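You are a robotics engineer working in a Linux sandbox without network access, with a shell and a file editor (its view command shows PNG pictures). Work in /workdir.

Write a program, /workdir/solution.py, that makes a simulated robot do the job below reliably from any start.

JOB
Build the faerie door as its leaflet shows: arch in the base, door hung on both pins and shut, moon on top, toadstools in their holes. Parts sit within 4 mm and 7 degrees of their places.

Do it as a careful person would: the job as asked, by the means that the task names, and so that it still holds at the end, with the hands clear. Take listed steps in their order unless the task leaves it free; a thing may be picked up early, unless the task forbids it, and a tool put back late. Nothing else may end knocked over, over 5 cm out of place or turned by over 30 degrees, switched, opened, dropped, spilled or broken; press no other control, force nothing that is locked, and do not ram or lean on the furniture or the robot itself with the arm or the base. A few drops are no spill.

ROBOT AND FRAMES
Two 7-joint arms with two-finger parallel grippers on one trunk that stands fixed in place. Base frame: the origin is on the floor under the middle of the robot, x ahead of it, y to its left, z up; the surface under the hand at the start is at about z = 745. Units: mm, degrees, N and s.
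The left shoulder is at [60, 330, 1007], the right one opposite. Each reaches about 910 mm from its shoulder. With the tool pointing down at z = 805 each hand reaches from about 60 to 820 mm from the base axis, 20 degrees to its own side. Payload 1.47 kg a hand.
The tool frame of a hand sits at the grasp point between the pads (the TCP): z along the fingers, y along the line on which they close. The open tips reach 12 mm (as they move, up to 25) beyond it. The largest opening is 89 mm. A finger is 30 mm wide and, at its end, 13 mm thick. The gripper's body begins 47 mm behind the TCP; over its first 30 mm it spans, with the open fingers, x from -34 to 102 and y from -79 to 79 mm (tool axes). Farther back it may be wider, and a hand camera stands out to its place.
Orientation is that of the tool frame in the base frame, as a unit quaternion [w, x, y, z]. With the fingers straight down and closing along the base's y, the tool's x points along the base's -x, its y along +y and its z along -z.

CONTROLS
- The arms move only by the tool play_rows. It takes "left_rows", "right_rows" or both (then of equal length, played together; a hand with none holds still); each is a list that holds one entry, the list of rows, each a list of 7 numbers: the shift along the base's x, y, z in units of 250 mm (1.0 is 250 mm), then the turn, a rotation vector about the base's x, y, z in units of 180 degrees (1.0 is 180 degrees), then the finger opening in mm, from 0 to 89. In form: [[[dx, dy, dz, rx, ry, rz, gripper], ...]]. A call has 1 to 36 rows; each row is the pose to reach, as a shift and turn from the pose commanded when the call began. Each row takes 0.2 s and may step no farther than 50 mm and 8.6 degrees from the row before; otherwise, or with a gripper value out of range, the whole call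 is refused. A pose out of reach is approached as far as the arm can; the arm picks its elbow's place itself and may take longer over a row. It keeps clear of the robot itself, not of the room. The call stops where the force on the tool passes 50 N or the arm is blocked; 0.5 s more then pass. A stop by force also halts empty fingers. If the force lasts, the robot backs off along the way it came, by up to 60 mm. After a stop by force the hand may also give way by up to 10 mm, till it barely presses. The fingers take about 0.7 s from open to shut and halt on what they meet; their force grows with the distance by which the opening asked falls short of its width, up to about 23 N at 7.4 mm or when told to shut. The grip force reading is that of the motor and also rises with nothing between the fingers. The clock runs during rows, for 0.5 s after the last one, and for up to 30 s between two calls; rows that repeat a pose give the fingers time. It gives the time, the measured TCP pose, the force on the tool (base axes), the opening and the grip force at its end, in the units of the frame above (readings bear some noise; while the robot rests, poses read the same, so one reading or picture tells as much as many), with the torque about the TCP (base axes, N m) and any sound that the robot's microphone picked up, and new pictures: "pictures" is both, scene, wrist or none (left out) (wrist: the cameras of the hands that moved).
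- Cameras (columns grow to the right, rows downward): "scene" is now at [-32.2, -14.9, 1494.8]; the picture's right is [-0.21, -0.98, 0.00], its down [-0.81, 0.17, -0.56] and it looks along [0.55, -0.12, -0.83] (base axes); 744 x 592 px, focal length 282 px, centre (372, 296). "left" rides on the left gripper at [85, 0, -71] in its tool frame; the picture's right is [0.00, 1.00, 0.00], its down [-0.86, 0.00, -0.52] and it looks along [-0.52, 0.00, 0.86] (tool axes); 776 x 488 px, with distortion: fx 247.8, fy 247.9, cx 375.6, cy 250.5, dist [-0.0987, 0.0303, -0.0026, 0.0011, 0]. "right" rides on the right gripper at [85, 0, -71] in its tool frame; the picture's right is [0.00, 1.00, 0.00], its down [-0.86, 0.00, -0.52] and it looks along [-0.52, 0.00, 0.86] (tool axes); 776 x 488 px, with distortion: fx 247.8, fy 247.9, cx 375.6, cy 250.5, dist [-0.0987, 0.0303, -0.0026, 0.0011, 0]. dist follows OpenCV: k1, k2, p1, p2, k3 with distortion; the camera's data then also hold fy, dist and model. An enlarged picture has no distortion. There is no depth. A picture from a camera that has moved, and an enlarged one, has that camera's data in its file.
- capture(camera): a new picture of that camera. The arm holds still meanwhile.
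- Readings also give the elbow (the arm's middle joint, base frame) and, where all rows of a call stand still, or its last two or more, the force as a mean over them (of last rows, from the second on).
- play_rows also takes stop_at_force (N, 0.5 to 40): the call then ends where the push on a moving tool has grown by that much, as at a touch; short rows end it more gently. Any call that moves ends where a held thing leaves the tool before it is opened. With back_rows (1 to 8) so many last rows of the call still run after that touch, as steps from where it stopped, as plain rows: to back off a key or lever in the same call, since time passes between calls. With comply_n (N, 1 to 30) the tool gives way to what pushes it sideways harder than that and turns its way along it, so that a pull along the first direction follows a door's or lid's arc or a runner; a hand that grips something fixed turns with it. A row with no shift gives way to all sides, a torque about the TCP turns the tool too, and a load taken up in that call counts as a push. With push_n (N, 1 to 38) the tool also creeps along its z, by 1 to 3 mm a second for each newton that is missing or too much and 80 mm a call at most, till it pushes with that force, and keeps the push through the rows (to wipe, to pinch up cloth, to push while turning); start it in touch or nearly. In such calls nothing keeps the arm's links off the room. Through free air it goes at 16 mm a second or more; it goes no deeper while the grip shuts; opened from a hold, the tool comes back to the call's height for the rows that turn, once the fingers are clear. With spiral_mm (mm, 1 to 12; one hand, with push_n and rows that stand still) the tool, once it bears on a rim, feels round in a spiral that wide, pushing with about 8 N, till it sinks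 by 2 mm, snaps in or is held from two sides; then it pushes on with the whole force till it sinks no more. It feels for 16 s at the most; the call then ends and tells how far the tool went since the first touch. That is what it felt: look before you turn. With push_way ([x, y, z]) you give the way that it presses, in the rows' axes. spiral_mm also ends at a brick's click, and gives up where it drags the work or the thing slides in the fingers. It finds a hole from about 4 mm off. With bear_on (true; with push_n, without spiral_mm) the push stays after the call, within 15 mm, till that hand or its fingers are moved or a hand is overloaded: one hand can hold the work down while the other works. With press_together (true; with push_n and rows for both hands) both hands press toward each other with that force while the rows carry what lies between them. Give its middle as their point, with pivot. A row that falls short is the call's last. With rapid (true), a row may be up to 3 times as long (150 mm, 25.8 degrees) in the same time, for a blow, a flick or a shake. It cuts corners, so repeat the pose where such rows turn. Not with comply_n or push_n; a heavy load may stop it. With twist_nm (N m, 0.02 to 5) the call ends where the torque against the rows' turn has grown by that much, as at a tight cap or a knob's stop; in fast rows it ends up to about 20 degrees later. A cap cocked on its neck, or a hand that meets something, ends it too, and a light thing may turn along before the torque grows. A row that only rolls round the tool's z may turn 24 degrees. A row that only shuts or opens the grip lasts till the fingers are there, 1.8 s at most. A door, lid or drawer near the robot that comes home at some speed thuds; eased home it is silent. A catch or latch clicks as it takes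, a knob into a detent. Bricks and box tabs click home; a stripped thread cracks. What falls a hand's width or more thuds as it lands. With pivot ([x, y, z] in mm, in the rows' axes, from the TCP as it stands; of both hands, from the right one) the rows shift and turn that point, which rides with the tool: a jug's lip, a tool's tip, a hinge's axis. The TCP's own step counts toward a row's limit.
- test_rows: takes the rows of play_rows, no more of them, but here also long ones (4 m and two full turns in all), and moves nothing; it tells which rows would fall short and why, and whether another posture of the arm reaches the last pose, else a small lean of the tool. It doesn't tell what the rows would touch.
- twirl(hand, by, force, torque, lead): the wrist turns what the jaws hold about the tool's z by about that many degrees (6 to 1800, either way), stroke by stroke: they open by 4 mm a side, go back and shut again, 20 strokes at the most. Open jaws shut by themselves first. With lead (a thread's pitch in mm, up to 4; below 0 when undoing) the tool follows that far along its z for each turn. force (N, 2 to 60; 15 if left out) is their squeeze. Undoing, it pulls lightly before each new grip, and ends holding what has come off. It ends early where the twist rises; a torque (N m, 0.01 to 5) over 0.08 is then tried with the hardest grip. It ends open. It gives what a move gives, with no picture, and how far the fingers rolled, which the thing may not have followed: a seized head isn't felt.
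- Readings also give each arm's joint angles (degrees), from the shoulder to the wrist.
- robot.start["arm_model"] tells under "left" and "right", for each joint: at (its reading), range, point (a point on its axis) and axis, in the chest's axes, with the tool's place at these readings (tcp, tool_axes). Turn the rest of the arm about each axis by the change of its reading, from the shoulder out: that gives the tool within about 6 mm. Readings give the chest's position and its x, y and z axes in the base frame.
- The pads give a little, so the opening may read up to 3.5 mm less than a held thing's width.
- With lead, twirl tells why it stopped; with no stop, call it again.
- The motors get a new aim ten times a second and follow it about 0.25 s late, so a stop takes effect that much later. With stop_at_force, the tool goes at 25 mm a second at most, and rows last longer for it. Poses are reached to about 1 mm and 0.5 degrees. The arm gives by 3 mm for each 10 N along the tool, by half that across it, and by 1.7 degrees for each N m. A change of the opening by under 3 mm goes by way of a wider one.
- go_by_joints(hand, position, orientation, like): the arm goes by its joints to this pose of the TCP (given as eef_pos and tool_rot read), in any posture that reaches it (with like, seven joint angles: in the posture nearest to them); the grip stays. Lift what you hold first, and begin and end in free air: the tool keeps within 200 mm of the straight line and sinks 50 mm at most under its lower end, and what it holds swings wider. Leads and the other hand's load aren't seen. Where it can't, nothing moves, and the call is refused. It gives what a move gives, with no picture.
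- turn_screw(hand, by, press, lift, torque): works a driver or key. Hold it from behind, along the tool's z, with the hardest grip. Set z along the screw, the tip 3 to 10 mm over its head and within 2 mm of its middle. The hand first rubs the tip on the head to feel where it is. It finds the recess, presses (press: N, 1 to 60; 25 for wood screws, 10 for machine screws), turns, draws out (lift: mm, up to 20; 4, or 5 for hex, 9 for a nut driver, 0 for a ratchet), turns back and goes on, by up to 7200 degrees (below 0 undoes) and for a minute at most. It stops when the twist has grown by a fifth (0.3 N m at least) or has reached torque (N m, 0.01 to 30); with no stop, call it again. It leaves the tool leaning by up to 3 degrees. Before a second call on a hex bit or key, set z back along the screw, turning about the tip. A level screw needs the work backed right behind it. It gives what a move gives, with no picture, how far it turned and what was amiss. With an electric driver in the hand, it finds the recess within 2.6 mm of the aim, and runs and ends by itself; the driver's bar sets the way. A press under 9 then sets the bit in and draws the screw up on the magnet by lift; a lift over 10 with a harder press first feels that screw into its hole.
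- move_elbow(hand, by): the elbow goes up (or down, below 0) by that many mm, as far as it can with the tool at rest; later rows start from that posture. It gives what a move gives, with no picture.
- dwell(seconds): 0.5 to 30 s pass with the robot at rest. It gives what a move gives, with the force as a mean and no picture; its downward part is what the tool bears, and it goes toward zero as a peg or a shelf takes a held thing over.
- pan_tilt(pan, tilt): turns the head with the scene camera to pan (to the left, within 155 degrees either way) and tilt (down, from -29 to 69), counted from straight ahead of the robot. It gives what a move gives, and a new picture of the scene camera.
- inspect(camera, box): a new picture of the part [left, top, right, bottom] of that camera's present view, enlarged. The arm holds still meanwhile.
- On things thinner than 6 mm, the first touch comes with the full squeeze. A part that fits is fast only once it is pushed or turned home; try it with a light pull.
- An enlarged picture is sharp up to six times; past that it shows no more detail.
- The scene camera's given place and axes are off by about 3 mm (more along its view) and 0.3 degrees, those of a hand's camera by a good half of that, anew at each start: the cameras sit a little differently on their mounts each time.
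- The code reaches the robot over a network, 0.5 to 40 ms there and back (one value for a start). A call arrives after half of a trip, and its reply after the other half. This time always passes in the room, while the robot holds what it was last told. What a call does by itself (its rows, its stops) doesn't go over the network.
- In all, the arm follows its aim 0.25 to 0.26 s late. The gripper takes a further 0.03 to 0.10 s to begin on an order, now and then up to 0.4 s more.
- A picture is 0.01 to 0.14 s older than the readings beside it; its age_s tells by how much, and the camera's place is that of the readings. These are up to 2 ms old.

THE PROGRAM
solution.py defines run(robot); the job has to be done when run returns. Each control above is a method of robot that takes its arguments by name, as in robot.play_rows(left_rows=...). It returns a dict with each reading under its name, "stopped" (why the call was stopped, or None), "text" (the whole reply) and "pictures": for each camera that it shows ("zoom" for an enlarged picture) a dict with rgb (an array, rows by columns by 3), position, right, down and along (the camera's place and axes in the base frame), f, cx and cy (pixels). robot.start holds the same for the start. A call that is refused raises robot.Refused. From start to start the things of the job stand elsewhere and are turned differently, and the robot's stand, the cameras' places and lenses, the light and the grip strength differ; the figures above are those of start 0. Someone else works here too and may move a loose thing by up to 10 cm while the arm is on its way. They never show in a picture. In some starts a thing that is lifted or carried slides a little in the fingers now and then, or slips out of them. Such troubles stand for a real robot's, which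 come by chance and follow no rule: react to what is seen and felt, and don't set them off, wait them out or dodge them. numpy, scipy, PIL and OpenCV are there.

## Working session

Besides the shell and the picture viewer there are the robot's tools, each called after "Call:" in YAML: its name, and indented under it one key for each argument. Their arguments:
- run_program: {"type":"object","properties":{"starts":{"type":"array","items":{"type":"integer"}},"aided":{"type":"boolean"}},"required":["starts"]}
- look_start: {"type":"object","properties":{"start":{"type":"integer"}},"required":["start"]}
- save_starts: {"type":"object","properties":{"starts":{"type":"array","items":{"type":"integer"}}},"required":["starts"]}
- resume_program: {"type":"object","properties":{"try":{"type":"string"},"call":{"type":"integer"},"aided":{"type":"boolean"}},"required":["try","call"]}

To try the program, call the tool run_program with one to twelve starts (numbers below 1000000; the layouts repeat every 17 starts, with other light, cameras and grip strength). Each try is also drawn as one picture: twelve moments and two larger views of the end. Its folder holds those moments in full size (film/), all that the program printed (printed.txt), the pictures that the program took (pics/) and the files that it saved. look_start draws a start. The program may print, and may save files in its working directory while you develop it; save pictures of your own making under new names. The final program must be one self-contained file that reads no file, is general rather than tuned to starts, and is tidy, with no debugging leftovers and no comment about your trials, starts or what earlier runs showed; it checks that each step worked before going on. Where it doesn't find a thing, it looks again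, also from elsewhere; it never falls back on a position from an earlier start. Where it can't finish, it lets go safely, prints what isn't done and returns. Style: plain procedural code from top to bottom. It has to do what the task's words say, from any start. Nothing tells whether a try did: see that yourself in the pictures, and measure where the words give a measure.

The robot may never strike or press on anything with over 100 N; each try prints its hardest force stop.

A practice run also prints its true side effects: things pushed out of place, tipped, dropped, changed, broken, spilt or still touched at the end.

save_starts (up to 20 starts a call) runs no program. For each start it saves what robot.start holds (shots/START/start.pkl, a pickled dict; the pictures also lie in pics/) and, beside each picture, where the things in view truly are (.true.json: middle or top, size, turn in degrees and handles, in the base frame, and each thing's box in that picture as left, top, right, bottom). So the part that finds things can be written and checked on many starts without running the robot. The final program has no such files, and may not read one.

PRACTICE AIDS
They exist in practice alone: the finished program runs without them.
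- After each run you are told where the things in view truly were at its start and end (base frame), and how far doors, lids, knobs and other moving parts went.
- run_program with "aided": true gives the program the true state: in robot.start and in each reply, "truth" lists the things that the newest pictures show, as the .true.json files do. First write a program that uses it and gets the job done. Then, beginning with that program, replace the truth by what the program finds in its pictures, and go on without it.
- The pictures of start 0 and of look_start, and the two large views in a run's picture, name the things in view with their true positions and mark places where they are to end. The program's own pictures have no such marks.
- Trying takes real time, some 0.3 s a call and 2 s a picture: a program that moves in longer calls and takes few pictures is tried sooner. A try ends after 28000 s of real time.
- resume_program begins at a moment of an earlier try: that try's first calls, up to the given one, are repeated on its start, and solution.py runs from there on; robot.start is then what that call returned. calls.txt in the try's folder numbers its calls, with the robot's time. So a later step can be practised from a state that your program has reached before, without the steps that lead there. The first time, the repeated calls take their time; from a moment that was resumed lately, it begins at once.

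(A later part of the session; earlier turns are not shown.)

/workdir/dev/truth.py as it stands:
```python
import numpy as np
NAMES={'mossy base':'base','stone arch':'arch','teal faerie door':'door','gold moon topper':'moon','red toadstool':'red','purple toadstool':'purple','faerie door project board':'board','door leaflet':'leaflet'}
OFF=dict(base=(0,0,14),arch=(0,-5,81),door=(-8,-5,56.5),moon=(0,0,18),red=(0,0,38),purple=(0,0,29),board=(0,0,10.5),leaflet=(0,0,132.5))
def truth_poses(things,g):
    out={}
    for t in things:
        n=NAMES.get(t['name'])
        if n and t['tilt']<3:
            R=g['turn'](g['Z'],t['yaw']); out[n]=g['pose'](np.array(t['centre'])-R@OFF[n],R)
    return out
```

```bash
cd /workdir; cat dev/src/60_planning*
```

```text
# ---------------------------------------------------------------- choosing grasps and places

# Ways to hold each part: the middle between the pads, the closing axis, the width, how far the tips best reach
# past the middle, how far the hand may lean about that axis from over the part's top, and a cost.
GRIPS = dict(arch=[((0, 0, 139), Y, 16, 24, 40, 0), ((45, 0, 80), X, 22, 7, 180, 10), ((-45, 0, 80), X, 22, 7, 180, 15)],
             door=[((0, 0, 98), Y, 6, 18, 40, 0), ((0, 0, 47), X, 74, 4, 180, 10)],
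             moon=[((0, 0, 7), Y, 14, 4, 120, 0), ((0, 0, 22), Y, 11, 10, 180, 6), ((0, 0, 30), X, 40, 18, 180, 6)],
             red=[((0, 0, 62.7), X, 48, 16, 180, 0)], purple=[((0, 0, 48), X, 36, 16, 180, 0)])
FREE_SPOTS = [(-30, -70), (20, -20), (30, -90), (-30, 10), (130, -35), (-130, -105), (0, 70), (130, 50)]


@lru_cache(maxsize=None)
def grasps(name):
    """All tool poses in a part's frame that put enough of the pads on it."""
    found, skin = [], SHAPES[name]['skin']
    for grip, (middle, axis, width, best_depth, most_lean, cost) in enumerate(GRIPS[name]):
        side, tip = (skin[:, :3] - middle) @ axis, fingertip(width)
        touch = (abs(abs(side) - width / 2) < 0.8) & (np.sign(side) * (skin[:, 3:6] @ axis) > 0.8)
        variants = []
        for lean, depth, aside in product(range(-most_lean, most_lean + 1, 10), np.array([1, 0.7, 0.5, 0.35, 0.2, 0]) * best_depth,
                                          (0, -5, 5, -10, 10)):
            R = turn(axis, lean) @ np.array([np.cross(axis, -Z), axis, -Z]).T
            T = pose(middle + R @ (aside, 0, depth - tip), R)
            x, _, z = apply(inverse(T), skin[touch, :3]).T
            covered = ((abs(x) < 15) & (z < tip - 0.7) & (z > tip - 37)).sum()
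            variants.append((T, covered, lean, 0.3 * (best_depth - depth + abs(aside))))
        most = max(covered for _, covered, _, _ in variants)
        for (T, covered, lean, penalty), spin in product(variants, (0, 180)):
            T = T @ pose(R=turn(Z, spin))
            hinges_unseen = name in ('arch', 'door') and T[0, 0] > 0.5
            if covered > 0.25 * most:
                found.append(dict(T=T, width=width, kind=(grip, lean, spin),
                                  cost=cost + penalty + 30 * (1 - covered / most) + 12 * hinges_unseen))
    return sorted(found, key=lambda grasp: grasp['cost'])


def hung(degrees):
    """The door on its pins and opened so far, in the arch's frame."""
    return pose(HINGE_ON_ARCH, turn(Z, -degrees)) @ pose(-HINGE_ON_DOOR)


def place(host, seat, depth, aside=(0, 0, 0), cost=0):
    """A part's seat in a host's frame. It is lowered by depth, after coming in from aside."""
    return dict(host=host, seat=seat, depth=depth, aside=np.array(aside, float), cost=cost)


def homes(name):
    """Where the leaflet has each part."""
    if name == 'arch':
        return [place('base', pose((0, 32, 14)), 14)]
    if name == 'door':
        return [place('arch', hung(a), 15.5, (0, -20, 0), 0.1 * abs(a - 70)) for a in range(50, 111, 10)]
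    if name == 'moon':
        return [place('arch', pose((0, 0, 150.3), turn(Z, spin)), 11.5) for spin in (0, 180)]
    hole = (68, -26, 14) if name == 'red' else (-73.9, -28, 14)
    return [place('base', pose(hole, turn(Z, spin)), 14) for spin in range(0, 360, 20)]


def on_board(name, lean):
    """Free spots on the board for a part that leans so far."""
    R = turn(X, lean)
    middle, lowest = R @ SHAPES[name]['middle'], (SHAPES[name]['corners'] @ R.T)[:, 2].min()
    return [place('board', pose((*spot, 9), turn(Z, spin)) @ pose((-middle[0], -middle[1], -lowest), R), 0, cost=i)
            for i, spot in enumerate(FREE_SPOTS) for spin in range(0, 360, 45)]


def stands(name):
    """Where a part can stand upright, to be taken anew."""
    if name == 'moon':
        return on_board(name, 0)
    spot = dict(arch=(-130, 70, 9), door=(-130, -40, 9), red=(100, -95.2, 9), purple=(170, -95.2, 9))[name]
    return [place('board', pose(spot, turn(Z, spin)), 12) for spin in range(0, 360, 20 if 'round' in SHAPES[name] else 180)]


def beds(name):
    """Where a part can lie."""
    return on_board(name, 74 if 'round' in SHAPES[name] else -90)


def raised(goal, height, aside=0):
    """A part's pose at a height over the mouth of its seat."""
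    return WORLD[goal['host']] @ shifted(goal['seat'], Z * (goal['depth'] + height) + aside * goal['aside'])


def freed(name, T):
    """Where a part is lifted to first: up, and the door also out from over the pins."""
    hinge = apply(inverse(WORLD['arch']) @ T, HINGE_ON_DOOR) - HINGE_ON_ARCH if name == 'door' and 'arch' in WORLD else None
    near_pins = hinge is not None and np.linalg.norm(hinge) < 25
    return shifted(T, 25 * Z - (20 * WORLD['arch'][:3, 1] if near_pins else 0))


def clear_of(name, grasp):
    """The tool's pose in the part's frame when drawn back till the fingers are clear of it."""
    x, _, z = apply(inverse(grasp), SHAPES[name]['points']).T
    return grasp @ pose((0, 0, z[abs(x) < 25].min() - 45))


def opened(width):
    return min(89, width + 14)


def reaches(hand, poses, opening, **options):
    """Joint angles at the last pose, if the arm can pass through all with room to spare; else None."""
    q = None
    for T in poses:
        q = posture(hand, T, q)
        if q is None or room(hand, T, q, opening, **options) < 0:
            return None
    return q


def fits_hand(name, grasp):
    """Whether nothing but the pads would touch the part."""
    points, width = apply(inverse(grasp['T']), SHAPES[name]['points']), grasp['width']
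    return all(least_gap(hand_shape(round(opening)), pose((0, 0, -back)), points) > least
               for opening, back, least in ((width + 2, 0, 0.5), (opened(width), 0, 2), (opened(width), 20, 2)))


def can_take(hand, name, T, grasp, **options):
    at, clear = T @ grasp['T'], T @ clear_of(name, grasp['T'])
    options['ignore'] = (*options.get('ignore', ()), name)
    return (reaches(hand, [at, between(at, clear, 0.4), clear], opened(grasp['width']), **options) is not None
            and reaches(hand, [at, shifted(at, 25 * Z), freed(name, T) @ grasp['T']], grasp['width'], **options) is not None)


def can_put(hand, name, grasp, goal, **options):
    seat, load = raised(goal, -goal['depth']), (name, inverse(grasp['T']))
    if not can_take(hand, name, seat, grasp, **options):
        return False
    ignore = (name, *options.pop('ignore', ()))
    return (reaches(hand, [seat @ grasp['T']], grasp['width'], load=load, ignore=(*ignore, goal['host']), **options) is not None
            and reaches(hand, [raised(goal, h, a) @ grasp['T'] for h, a in ((5, 0), (5, 1), (22, 1))], grasp['width'],
                        load=load, ignore=ignore, **options) is not None)


def lean_cost(tools):
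    lean = np.degrees(np.arccos(np.clip(-tools[..., 2, 2], -1, 1)))
    return np.where(lean < 82, 0.3 * lean + 0.006 * lean ** 2, np.inf)


def stretch(hand, tools):
    """A cost for wrists far from the shoulder, or very near it."""
    wrists = tools[..., :2, 3] - 250 * tools[..., :2, 2]
    distance = np.linalg.norm(wrists - shoulder(hand)[:2], axis=-1)
    return 0.04 * np.maximum(distance - 540, 0) + 0.04 * np.maximum(340 - distance, 0) + np.where(distance > 790, np.inf, 0)


def lowest_tip(T, width):
    tips = [(x, y * (width / 2 + 6), fingertip(width) - z) for x, z in ((-16, 2.5), (-13.5, 0), (13.5, 0), (16, 2.5)) for y in (-1, 1)]
    return apply(T, tips)[:, 2].min()


def same_poses(name):
    """The poses in which a part would look just as it does."""
    T = WORLD[name]
    if 'round' not in SHAPES[name]:
        return [T]
    level = unit(np.cross(Z, T[:3, 2]))
    T = pose(T[:3, 3], np.array([level, np.cross(T[:3, 2], level), T[:3, 2]]).T) if angle(T[:3, 2], Z) > 1 else T
    return [T @ pose(R=turn(Z, spin)) for spin in range(0, 180, 15)]


def plan_move(name, goals, tried, most=500, **options):
    """The easiest hand and grasp that take a part from where it is to one of the goals, or None."""
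    floor, seats = corners(name)[:, 2].min(), np.array([raised(goal, -goal['depth']) for goal in goals])
    mouth = seats[0, 2, 3] + goals[0]['depth'] if seats[0, 2, 2] > 0.9 else WORLD['board'][2, 3] + 9
    takes, costs = [], []
    for T in same_poses(name):
        kinds = []
        for number, grasp in enumerate(grasps(name)):
            at, there = T @ grasp['T'], seats @ grasp['T']
            if (at[2, 2] > -0.3 or there[0, 2, 2] > -0.1 or kinds.count(grasp['kind']) > 1
                    or lowest_tip(at, grasp['width']) < floor + 0.8 or lowest_tip(there[0], grasp['width']) < mouth + 1.5):
                continue
            kinds.append(grasp['kind'])
            turning = np.degrees(np.arccos(np.clip((there[:, :3, :3] * at[:3, :3]).sum(axis=(1, 2)) / 2 - 0.5, -1, 1)))
            for hand in HANDS:
                takes.append((hand, T, number))
                costs.append(grasp['cost'] + lean_cost(at) + lean_cost(there) + 0.02 * turning + [goal['cost'] for goal in goals]
                             + stretch(hand, at) + stretch(hand, there) + 2 * parked(hand) + 8 * tried.count((hand, grasp['kind'])))
    costs, good_takes, good_puts, routes = np.reshape(costs, (-1, len(goals))), {}, {}, 0
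    for take, put in zip(*np.unravel_index(np.argsort(costs, axis=None), costs.shape)):
        hand, T, number = takes[take]
        grasp, goal = grasps(name)[number], goals[put]
        if costs[take, put] > most or len(good_takes) + len(good_puts) > 2000 or routes > 8:
            break
        if take not in good_takes and good_puts.get((hand, number, put), True):
            good_takes[take] = fits_hand(name, grasp) and can_take(hand, name, T, grasp, **options)
        if good_takes.get(take) and (hand, number, put) not in good_puts:
            good_puts[hand, number, put] = can_put(hand, name, grasp, goal, **options)
        if good_takes.get(take) and good_puts[hand, number, put]:
            start, end = freed(name, T) @ grasp['T'], raised(goal, 22, 1) @ grasp['T']
            q0, q1, now, routes = posture(hand, start), posture(hand, end), WORLD.pop(name), routes + 1
            path = q0 is not None and q1 is not None and route(hand, start, q0, end, q1, grasp['width'], (name, inverse(grasp['T'])))
            WORLD[name] = T if path else now
            if path:
                return hand, grasp, goal
    return None


def choose_move(name, tried):
    """Straight home if that can be done; else to where the part can be taken in a better way."""
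    standing = any(sits(name, WORLD[name], goal) for goal in stands(name))
    ways = [(homes, dict(extra=6, most=30)), (homes, dict(extra=2, most=45)), (homes, {}), (homes, dict(ignore=('clutter',)))]
    ways += [(stands, dict(extra=6, most=70)), (stands, {})] * (not standing) + [(beds, {})] * bool(WORLD[name][2, 2] < -0.3)
    for goals, options in ways:
        plan = plan_move(name, goals(name), tried, **options)
        if plan:
            return plan
    return None


def sits(name, T, goal):
    """Whether a part at T is in a goal's seat."""
    seat = raised(goal, -goal['depth'])
    distance, turned = apart(T, seat)
    return distance < 2.5 and (angle(T[:3, 2], seat[:3, 2]) < 5.5 if 'round' in SHAPES[name] else turned < 4.5)


def on_pins(T):
    """Whether the door at T would be down on both pins."""
    rings = np.outer((22, 72), Z)
    return np.linalg.norm(apply(inverse(WORLD['arch']) @ T, HINGE_ON_DOOR + rings) - HINGE_ON_ARCH - rings, axis=1).max() < 2.8


def door_angle():
    """How far the door stands open."""
    door = inverse(WORLD['arch']) @ WORLD['door']
    return -np.degrees(np.arctan2(door[1, 0], door[0, 0]))


def at_home(name):
    if name not in WORLD or homes(name)[0]['host'] not in WORLD:
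        return False
    return on_pins(WORLD[name]) if name == 'door' else any(sits(name, WORLD[name], goal) for goal in homes(name))
```

```bash
cd /workdir; cat dev/src/70_job* dev/src/90_dev*; cat dev/mk.sh dev/ed.py dev/lg.sh dev/off.py
```

```text
# ---------------------------------------------------------------- handling parts

def set_grip(hand, opening):
    play(hand, [tool(hand)] * 6, opening)


def take(hand, name, grasp):
    """Checks from just over the part that it is still there, then grips and lifts it."""
    clear = clear_of(name, grasp['T'])
    if not travel(hand, WORLD[name] @ clear, opened(grasp['width'])):
        raise Setback(f'there is no clear path to the {name}')
    T, sure = measure(name, WORLD[name], [photograph(hand, corners(name))], (4, 2, 1), (2, 2, 0.1, 0.1, 0.1, 1))
    if sure < 0.25 or np.linalg.norm(corners(name, T) - corners(name), axis=1).max() > 4:
        raise Setback(f'the {name} is not where it was')
    WORLD[name] = T
    settle(hand, T @ clear @ pose((0, 0, 10)))
    if feel(hand, T @ grasp['T'], 4, 4):
        play(hand, [tool(hand) @ pose((0, 0, -1))])
    elif apart(tool(hand), T @ grasp['T'])[0] > 0.8:
        settle(hand, T @ grasp['T'], stop_at_force=4)
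    if apart(tool(hand), T @ grasp['T'])[0] < 4:
        set_grip(hand, 0)
    if abs(STATE[hand + '_grip_width'] - grasp['width'] + 1) > 4:
        set_grip(hand, opened(grasp['width']))
        follow(hand, line(tool(hand), T @ clear, 8))
        raise Setback(f'the fingers did not close on the {name}')
    offset = (inverse(tool(hand)) @ WORLD.pop(name) @ grasp['T'])[:3, 3]
    HELD[hand] = name, shifted(inverse(grasp['T']), offset * (1, 0, 1))
    up = shifted(tool(hand), 25 * Z)
    follow(hand, line(tool(hand), up, 4) + line(up, shifted(tool(hand), (freed(name, T) - T)[:3, 3]), 6))


def side_views(hand, host, points):
    """Pictures from the head and the idle hand, each set right by the host in it."""
    around = np.vstack([points, corners(host).clip(points.min(axis=0) - 110, points.max(axis=0) + 110)])
    shots = [photograph(camera, around, 10) for camera in ('scene', other_hand(hand))]
    return [shot for shot in shots if align(shot, host, (5, 2.5, 1.5), 0.5)[1] > 0.25]


def measure_hold(hand, host):
    """Sees how the part sits in the fingers now; it may have slid or turned between the pads. Gives by how much."""
    name, hold = HELD[hand]
    frame, shape, before = tool(hand), SHAPES[name], tool(hand) @ hold
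    shots = [photograph(hand, corners(name, before), 15)] + side_views(hand, host, corners(name, before))
    doubt = (6, 0.7, 6, 3 if 'round' in shape else 0.7, 5, 0.7)
    Rs = np.array([turn(frame[:3, 1], spin) for spin in RANDOM.normal(0, 12, 200)])
    ps = frame[:3, 3] + Rs @ (before - frame)[:3, 3] + RANDOM.normal(0, 7, (200, 2)) @ frame[:3, [0, 2]].T
    guesses = climb(shape, Rs @ before[:3, :3], ps, shots, in_the_way(name), frame[:3, [0, 2]].T, frame[:3, [1]].T)
    found = [measure(name, guess, shots, (5, 2.5, 1.2, 1), doubt, frame[:3, :3]) for guess in [before] + [T for T, _ in guesses]]
    T, sure = max(found, key=lambda candidate: candidate[1] - 0.004 * min(sum(apart(candidate[0], before)), 15))
    if sure > 0.2:
        HELD[hand] = name, inverse(frame) @ T
    return np.linalg.norm(corners(name, frame @ HELD[hand][1]) - corners(name, before), axis=1).max()


def measure_host(hand, host):
    """Sees whether the thing that the part goes into is still in its place, and just where."""
    near = corners(host) if host != 'board' else apply(tool(hand) @ HELD[hand][1], list(product((-130, 130), (-130, 130), (0,))))
    T, sure = measure(host, WORLD[host], [photograph(hand, near, 8)], (4, 2, 1), (1, 1, 0.02, 0.01, 0.01, 0.5))
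    if sure > 0.2:
        WORLD[host] = T
    return sure > 0.2


def carrying(hand, T):
    """The tool's pose that puts the held part at T."""
    return T @ inverse(HELD[hand][1])


def line_up(hand, goal):
    """Brings the part just over its seat, looking again after each large correction."""
    for _ in range(3):
        if measure_hold(hand, goal['host']) < 3:
            break
        settle(hand, carrying(hand, raised(goal, 14, 1)), stop_at_force=5)
    if goal['aside'].any():
        feel(hand, carrying(hand, raised(goal, 5, 1)), 4, 5)
    settle(hand, carrying(hand, raised(goal, 4)), stop_at_force=5)


def lower(hand, goal):
    """Lowers the part by touch, and feels round for the seat if it lands on a rim. Gives whether it went in."""
    name, seat = HELD[hand][0], carrying(hand, raised(goal, -goal['depth']))
    feel(hand, shifted(seat, -2.5 * Z), 1.5, 3)
    if not goal['depth']:
        return True
    if tool(hand)[2, 3] - seat[2, 3] > 1.5:
        play(hand, [tool(hand)] * 2, push_n=5, spiral_mm=3, push_way=[0, 0, -1])
    measure_hold(hand, goal['host'])
    T = tool(hand) @ HELD[hand][1]
    return on_pins(T) if goal['aside'].any() else sits(name, T, goal)


def lift_out(hand, goal):
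    up = shifted(tool(hand), Z * max(carrying(hand, raised(goal, 6))[2, 3] - tool(hand)[2, 3], 3))
    follow(hand, line(tool(hand), up, 3) + line(up, carrying(hand, raised(goal, 14, 1)), 4, 2))


def let_go(hand):
    name, hold = HELD.pop(hand)
    WORLD[name] = tool(hand) @ hold
    set_grip(hand, opened(STATE[hand + '_grip_width']))
    follow(hand, line(tool(hand), WORLD[name] @ clear_of(name, inverse(hold)), 8))


def put(hand, goal):
    """Carries the held part to a goal and seats it there."""
    name, host = HELD[hand][0], goal['host']
    for attempt in range(5):
        over = carrying(hand, raised(goal, 22, 1))
        if apart(tool(hand), over)[0] > 15 and not travel(hand, over):
            raise Setback(f'there is no clear path for the {name}')
        if not measure_host(hand, host):
            locate(host)
            continue
        line_up(hand, goal)
        if lower(hand, goal):
            return let_go(hand)
        lift_out(hand, goal)
    raise Setback(f'the {name} does not go in')


def put_down(hand):
    """Frees the hand safely: the part goes back to a stand or onto the board, or else straight down."""
    name, hold = HELD[hand]
    grasp = dict(T=inverse(hold), width=STATE[hand + '_grip_width'])
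    goals = sorted(stands(name) + beds(name), key=lambda goal: lean_cost(raised(goal, 0) @ grasp['T']) + goal['cost'])
    goal = next((goal for goal in goals if can_put(hand, name, grasp, goal)), None)
    try:
        if goal:
            put(hand, goal)
    finally:
        if hand in HELD:
            height = corners(name, tool(hand) @ HELD[hand][1])[:, 2].min() - WORLD['table'][2, 3]
            feel(hand, shifted(tool(hand), -height * Z), 3, 4)
            let_go(hand)


def shut_door():
    """Eases the door shut with the edge of the closed fingers."""
    start, fingers = door_angle(), hand_shape(0)['corners']
    for away, along, spin in product((10, 25, 40), (0, 20, -20), (90, -90)):
        R = turn(X, away) @ turn(Y, along) @ turn(Z, spin) @ DOWN
        tips = fingers[fingers[:, 2] > 10] @ R.T
        contact = pose((5 - tips[:, 0].mean(), -2.9 - tips[:, 1].max(), 88 - tips[:, 2].min()), R)
        sweep = [WORLD['arch'] @ hung(a) @ contact for a in np.r_[np.arange(start + 12, 12, -4), np.arange(12, -1, -1.5)]]
        back = WORLD['arch'] @ hung(12) @ contact
        coming, going = ([shifted(T, height * Z) for height in (45, 22, 0)] for T in (sweep[0], back))
        for hand in sorted(HANDS, key=lambda hand: hand != nearest_hand(back[:3, 3])):
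            if (reaches(hand, coming, 0) is not None and reaches(hand, sweep[::2] + going[::-1], 0, ignore=('door',)) is not None
                    and abs(posture(hand, sweep[0]) - posture(hand, back)).max() < 170 and travel(hand, coming[0], 0)):
                if not feel(hand, sweep[0], 5, 5):
                    play(hand, sweep, stop_at_force=4)
                    WORLD['door'] = WORLD['arch'] @ hung(0)
                off = shifted(tool(hand), -10 * WORLD['arch'][:3, 1])
                return follow(hand, line(tool(hand), off, 4) + line(off, shifted(off, 45 * Z), 10))
    raise Setback('no hand can reach the front of the door')


# ---------------------------------------------------------------- the job

def done(name):
    return at_home(name) and (name != 'door' or abs(door_angle()) < 3)


def clear_around(name):
    """Stands the nearest loose part aside."""
    loose = [n for n in PARTS if n != name and n in WORLD and not at_home(n) and not any(sits(n, WORLD[n], g) for g in stands(n))]
    spots = np.array([WORLD[name][:3, 3], raised(homes(name)[0], 0)[:3, 3]])
    for other in sorted(loose, key=lambda n: np.linalg.norm(spots - WORLD[n][:3, 3], axis=1).min()):
        locate(other)
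        plan = plan_move(other, stands(other), [])
        if plan:
            take(plan[0], other, plan[1])
            return put(plan[0], plan[2])
    raise Setback(f'there is no way to move the {name}')


def recover():
    for hand in HANDS:
        try:
            if hand in HELD:
                put_down(hand)
            rise(hand)
        except Setback as setback:
            print(setback)


def fit_part(name):
    """Does one step of the leaflet, and looks at the result. Gives whether it is done."""
    tried = []
    for _ in range(14):
        try:
            locate(name)
            if done(name):
                return True
            if at_home(name):
                shut_door()
                continue
            plan = choose_move(name, tried)
            if plan is None:
                clear_around(name)
                continue
            hand, grasp, goal = plan
            tried.append((hand, grasp['kind']))
            take(hand, name, grasp)
            put(hand, goal)
        except Setback as setback:
            print(f'{name}: {setback}')
            recover()
    return False


def prepare():
    """Parks the arms, finds everything and calibrates the cameras."""
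    WORLD.update(table=pose((480, -40, 745)), walls=pose())
    for hand in sorted(HANDS, key=lambda hand: apart(tool(hand), PARKED[hand])[0]):
        park(hand)
    find_furniture()
    WORLD['unknown'] = WORLD['table']
    near = nearest_hand(WORLD['base'][:3, 3])
    calibrate(near)
    calibrate(other_hand(near))
    set_board(shifted(WORLD['board'], Z * (WORLD['base'][2, 3] - 9 - WORLD['board'][2, 3])))
    WORLD.update({name: raised(stands(name)[0], -12) for name in ('arch', 'door')})
    survey()


def unfinished():
    """A last look at the whole; gives the parts that are not as the leaflet shows."""
    shots = views(nearest_hand(WORLD['arch'][:3, 3]), 'arch', (25, 25, 25), 60)
    doubtful = []
    for name in PARTS:
        T, sure = measure(name, WORLD[name], shots, (4, 2, 1.5), (3,) * 6)
        WORLD[name] = T if sure > 0.3 else WORLD[name]
        if sure <= 0.3 or not done(name):
            doubtful.append(name)
    return doubtful


def run(robot):
    STATE.update(robot.start, robot=robot)
    GRIP.update(left=89.0, right=89.0)
    MOUNT.update({hand: inverse(tool(hand)) @ camera_pose(robot.start['pictures'][hand]) for hand in HANDS}, scene=pose())
    left = list(PARTS)
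    try:
        prepare()
        while left and fit_part(left[0]):
            left.pop(0)
        if not left:
            left = [name for name in unfinished() if not fit_part(name)]
        for hand in HANDS:
            park(hand)
    except Setback as setback:
        print(setback)
        recover()
    print('Not done: ' + ', '.join(left) if left else 'The faerie door is built.')


# ======== development logging
import time as _time, pickle as _pickle, os as _os, json as _json, traceback as _tb
_LOG = open('log.txt', 'w', buffering=1)
_os.makedirs('shots', exist_ok=True)
_D = dict(calls=0, depth=0, n=0, t0=_time.time())
np.set_printoptions(suppress=True, precision=1, linewidth=200)
def _d(x):
    if isinstance(x, np.ndarray) and x.shape == (4, 4):
        return f"<{x[0,3]:.1f},{x[1,3]:.1f},{x[2,3]:.1f} yaw{np.degrees(np.arctan2(x[1,0],x[0,0])):.1f} z({x[0,2]:.3f},{x[1,2]:.3f},{x[2,2]:.2f})>"
    if isinstance(x, dict):
        if 'rgb' in x: return f"#{x.get('n')}"
        if 'kind' in x: return f"grasp{x['kind']}c{x['cost']:.0f}{_d(x['T'])}"
        if 'host' in x: return f"goal({x['host']}{_d(x['seat'])})"
        return '{' + ','.join(f'{k}={_d(v)}' for k, v in list(x.items())[:3]) + '}' if 'planes' not in x else 'shape'
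    if isinstance(x, (list, tuple)): return '[' + ','.join(_d(v) for v in x[:6]) + (f'..{len(x)}' if len(x) > 6 else '') + ']'
    if isinstance(x, np.ndarray): return str(x) if x.size < 8 else f'arr{x.shape}'
    if isinstance(x, float): return f'{x:.2f}'
    return str(x)
def _log(*a): print(f"{_D['calls']:3d} {_time.time()-_D['t0']:4.0f}s " + ' ' * _D['depth'], *a, file=_LOG)
def _wrap(name, enter=True, nargs=3):
    f = globals()[name]
    def g(*a, **k):
        if enter: _log(name, *[_d(x) for x in a[:nargs]], k or '')
        _D['depth'] += 1; t = _time.time()
        try: r = f(*a, **k)
        except Setback as e:
            _log('!!', name, e); raise
        finally: _D['depth'] -= 1
        if not enter: _log(name, *[_d(x) for x in a[:nargs]], '->', _d(r), f'({_time.time()-t:.1f}s)')
        elif r is not None: _log(name, '->', _d(r))
        return r
    globals()[name] = g
for _n in 'take put lower let_go put_down shut_door locate survey calibrate clear_around fit_part unfinished recover line_up'.split(): _wrap(_n, nargs=3)
for _n in 'search search_flat plan_move door_angle'.split(): _wrap(_n, False, 1)
_route = route
def route(*a, **k):
    t = _time.time(); r = _route(*a, **k)
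    if r is None or _time.time() - t > 1.5: _log('route', _d(a[1]), _d(a[3]), r and len(r), f'{_time.time()-t:.1f}s')
    return r
_OFF = dict(base=(0,0,14),arch=(0,-6.3,81),door=(-8,-5,56.5),moon=(0,0,18),red=(0,0,38),purple=(0,0,29),board=(0,0,10.5),leaflet=(0,0,132.5))
_NAMES = {'mossy base':'base','stone arch':'arch','teal faerie door':'door','gold moon topper':'moon','red toadstool':'red','purple toadstool':'purple','faerie door project board':'board','door leaflet':'leaflet'}
def _truth(name, T):
    for t in _D.get('truth') or ():
        if _NAMES.get(t['name']) == name and T is not None:
            return f"ERR{apply(T,_OFF[name])-t['centre']} tilt{angle(T[:3,2],Z):.1f}/{t['tilt']} yaw{(np.degrees(np.arctan2(T[1,0],T[0,0]))-t['yaw']+180)%360-180:.1f}"
    return ''
_measure = measure
def measure(name, T, shots, *a, **k):
    r = _measure(name, T, shots, *a, **k)
    import sys
    who = sys._getframe(1).f_code.co_name
    if who not in ('search', 'measure_hold', 'search_flat'):
        _log('measure', name, _d(shots), _d(r[0]), f'sure {r[1]:.2f} moved {np.array(apart(T, r[0]))}', _truth(name, r[0]))
        _pickle.dump((name, r[0], [s['n'] for s in shots], dict(WORLD)), open('fits.pkl', 'ab'))
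    _D.setdefault('sures', []).append(round(r[1], 2))
    return r
_hold = measure_hold
def measure_hold(hand, host):
    name, G = HELD[hand]; _D['sures'] = []; _D['al'] = []
    change = _hold(hand, host); r = HELD[hand][1]
    _log('hold', name, f"#{_D['n']-2}", _D['al'], 'shift', r[:3,3]-G[:3,3], 'turn', turn_vector(r[:3,:3]@G[:3,:3].T), _D['sures'], _truth(name, tool(hand) @ r))
    _pickle.dump((name, tool(hand) @ r, [_D['n']-2, _D['n']-1, _D['n']], dict(WORLD)), open('fits.pkl', 'ab'))
    return change
_align = align
def align(shot, name, reaches, doubt):
    c, m = _align(shot, name, reaches, doubt)
    _D.setdefault('al', []).append(round(m, 2)); _pickle.dump(c, open(f"shots/{shot['n']}.align", 'wb'))
    if doubt > 1: _log('align', name, c[:3,3], turn_vector(c[:3,:3]).round(2).tolist(), round(m, 2))
    return c, m
_photograph = photograph
def photograph(camera, *a, **k):
    s = _photograph(camera, *a, **k); _D['n'] += 1; s['n'] = _D['n']
    _pickle.dump(dict(jpg=cv2.imencode('.png', _D['raw'])[1], white=WHITE[camera], camera=s['camera'], f=s['f'], centre=s['centre'], cam=camera, mount=MOUNT[camera],
                      hands=[(round(STATE[h + '_grip_width']), tool(h)) for h in HANDS], world=dict(WORLD), links=[T for _, T in s['hands'][2:]], held=dict(HELD), truth=_D.get('truth')), open(f"shots/{s['n']}.pkl", 'wb'))
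    return s
_command = command
def command(control, **k):
    _D['calls'] += 1
    r = _command(control, **k)
    if control == 'inspect':
        _D['raw'] = r['pictures']['zoom']['rgb']; _D['truth'] = (r.get('truth') or []) + ([] if _D.get('tc') != STATE.get('clock_moved') else _D.get('truth') or []); _D['tc'] = STATE.get('clock_moved')
    else: STATE['clock_moved'] = _D['calls']
    if 'heard' in r.get('text', ''): _log('HEARD', r['text'][r['text'].index('heard'):][:60].split('\n')[0])
    return r
_play = play
def play(hand, poses, opening=None, **k):
    r = _play(hand, poses, opening, **k)
    q = joints(hand); e = tool(hand)[:3,3] - poses[-1][:3,3]
    _log('play', hand[0], len(poses), _d(poses[-1]), 'e', e, f'{apart(tool(hand), poses[-1])[1]:.1f}', 'F', np.array(STATE[hand + '_wrist_force']), 'w', STATE[hand + '_grip_width'], 'q', q.round().astype(int), k.get('stop_at_force', ''), (r or '')[-60:].replace('; the commanded pose is now the measured one', ''), 'SPIRAL' if 'spiral_mm' in k else '')
    return r
_run = run
def run(robot):
    try: _run(robot)
    except Exception:
        _tb.print_exc(file=_LOG); print(_tb.format_exc()[-900:])
    for n in PARTS:
        try: _log('END', n, _d(inverse(WORLD[homes(n)[0]['host']]) @ WORLD[n]))
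        except KeyError: pass
    print('calls', _D['calls'], 'pics', _D['n'], 'clock', STATE.get('clock'), 'real', round(_time.time() - _D['t0']))
#!/bin/bash
cd /workdir
if [ "$1" = final ]; then cat dev/src/[1-7]*.py > solution.py; else cat dev/src/[1-9]*.py "$@" > solution.py; fi
python3 -m py_compile solution.py && wc -l solution.py
def sub(f, *pairs):
    p=f'/workdir/dev/src/{f}'; import glob; p=glob.glob(p+'*')[0]; s=open(p).read()
    for a,b in zip(pairs[::2],pairs[1::2]):
        assert s.count(a)==1,(f,s.count(a),a[:80]); s=s.replace(a,b)
    open(p,'w').write(s)
def fn(f, name, new):
    """replace a whole top-level function"""
    import glob,re; p=glob.glob(f'/workdir/dev/src/{f}*')[0]; s=open(p).read()
    m=re.search(r'^def '+name+r'\(.*?(?=^\S|\Z)',s.replace('\n\n\n','\n\n\n'),re.S|re.M) 
    start=m.start(); rest=s[start:]; k=re.search(r'\n\n\n',rest); end=start+(k.start() if k else len(rest.rstrip('\n')))
    s=s[:start]+new.strip('\n')+s[end:] if new.strip() else s[:start]+s[end+3:]
    open(p,'w').write(s)
#!/bin/bash
# condensed log: dev/lg.sh run [from to]
d=$(ls -d /workdir/runs/$1* | head -1)
grep -v ' play \|camera lag\|line_up\|door_angle' $d/log.txt | sed -e 's/ z(0.000,0.000,1.00)//g; s/-0\.000/0/g; s/0\.000/0/g; s/\[[0-9., ]*\] ERR/ERR/' | awk -v a=${2:-0} -v b=${3:-99999} '$1>=a && $1<=b' | cut -c1-${W:-190}
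"""offline helpers"""
import sys,pickle,glob,time
sys.path.insert(0,'/workdir/dev')
exec(''.join(open(f).read() for f in sorted(glob.glob('/workdir/dev/src/[123]*.py'))))
from truth import *
np.set_printoptions(suppress=True,precision=2,linewidth=170)
def qT(pr): return pose(pr[0],pr[1])
def white_of(p):
    s=mk(p,np.ones(3))
    g=np.array([(x,y,745) for x in range(250,650,10) for y in range(-400,400,10)],float)
    px=project(s,g)[0];px=px[framed(s,px)].round().astype(int);v=s['rgb'][px[:,1],px[:,0]]
    v=v[v.min(1)>.75*v.max(1)];return np.median(v[v.sum(1)>np.percentile(v.sum(1),40)],0)
def mk(p,white,cal=np.eye(4)):
    C=np.array([p['right'],p['down'],p['along']]).T;u,_,vt=np.linalg.svd(C)
    hands=[]
    if 'L' in p: hands=[(hand_shape(round(p['wl'])),qT(p['L'])),(hand_shape(round(p['wr'])),qT(p['R']))]
    return dict(rgb=cv2.GaussianBlur(p['rgb'].astype('f4'),(0,0),0.8)/np.float32(white),camera=pose(p['position'],u@vt)@cal,f=p['f'],centre=np.array([p['cx'],p['cy']])-.5,maps={},hands=hands)
def show(shot,items,scale=1,others=(),crop=False):
    im=(np.clip(shot['rgb']*.7,0,1)**.75*255).astype('u1')[...,::-1].copy()
    im=cv2.resize(im,None,fx=scale,fy=scale,interpolation=cv2.INTER_CUBIC);allp=[]
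    for shape,T in items:
        m=match_edges(shape,T,shot,1.5,others)
        if not m: continue
        miss,w,pts,_=misfits(m,T,.6)
        px=(project(shot,pts)[0]+.5)*scale-.5;allp.append(px)
        for (u,v),ww,b in zip(px,w,m['border']):
            cv2.circle(im,(int(u*8),int(v*8)),8,((0,255,0) if ww>.25 else (0,0,255)) if b else (255,160,0),-1,cv2.LINE_AA,3)
    if crop and allp:
        p=np.vstack(allp);a=np.maximum(p.min(0)-15,0).astype(int);b=(p.max(0)+15).astype(int);im=im[a[1]:b[1],a[0]:b[0]]
    return im
def sheet(ims,cols,out='/tmp/a.png',w=600,h=450):
    M=np.zeros((h*((len(ims)+cols-1)//cols),w*cols,3),'u1')
    for k,i in enumerate(ims):
        s=min(w/i.shape[1],h/i.shape[0]);i=cv2.resize(i,(int(i.shape[1]*s),int(i.shape[0]*s)),interpolation=cv2.INTER_AREA if s<1 else cv2.INTER_CUBIC)
        M[h*(k//cols):h*(k//cols)+i.shape[0],w*(k%cols):w*(k%cols)+i.shape[1]]=i
    cv2.imwrite(out,M)
def desc(T): return f"{T[:3,3].round(1)} rv{turn_vector(T[:3,:3]).round(1)}"
def load7(s):
    import json
    d=pickle.load(open(f'/workdir/runs/007_start{s}/out.pkl','rb'))
    W={'scene':white_of(d['scenez']),'left':white_of(d['L10']),'right':white_of(d['R-10'])}
    th=sum([json.load(open(f'/workdir/shots/{s}/pics/000_{c}.true.json'))['things'] for c in ('scene','left','right')],[])
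    return d,W,truth_poses(th,globals())
def find_flat(name,shots,z,yaws,others=()):
    shape=SHAPES[name];n=1500
    Rs=Rotation.from_euler('z',RANDOM.uniform(*yaws,(n,1)),degrees=True).as_matrix()
    ps=np.c_[RANDOM.uniform(300,900 if name=='leaflet' else 700,n),RANDOM.uniform(-400,400,n),np.full(n,z)]
    out=[]
    for T,sc in climb(shape,Rs,ps,shots,others,np.array([X,Y]),np.array([Z])):
        for Tw in (T,T@pose(R=turn(Z,180)))[:1+(name=='base')]:
            F,q,_=fit(shape,Tw,shots,(16,8,4,2),(20,20,.3,.03,.03,10),others=others);out.append((q*sc,sc,q,F))
    return sorted(out,key=lambda o:-o[0])
def load(run,n):
    d=pickle.load(open(glob.glob(f'/workdir/runs/{run}*')[0]+f'/shots/{n}.pkl','rb'))
    raw=cv2.imdecode(d['jpg'],1)
    al=glob.glob(f'/workdir/runs/{run}*/shots/{n}.align')
    if al: d['camera']=d['camera']@pickle.load(open(al[0],'rb'))
    d.update(rgb=cv2.GaussianBlur(np.float32(raw),(0,0),0.8)/d['white'],maps={},tools=[T for _,T in d['hands']],hands=[(hand_shape(w),T) for w,T in d['hands']]+[(ARM_LINK,T) for T in d.get('links',[])],n=n,raw=raw)
    return d
def fits(run):
    f=open(glob.glob(f'/workdir/runs/{run}*')[0]+'/fits.pkl','rb');out=[]
    while 1:
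        try: out.append(pickle.load(f))
        except EOFError: return out
```

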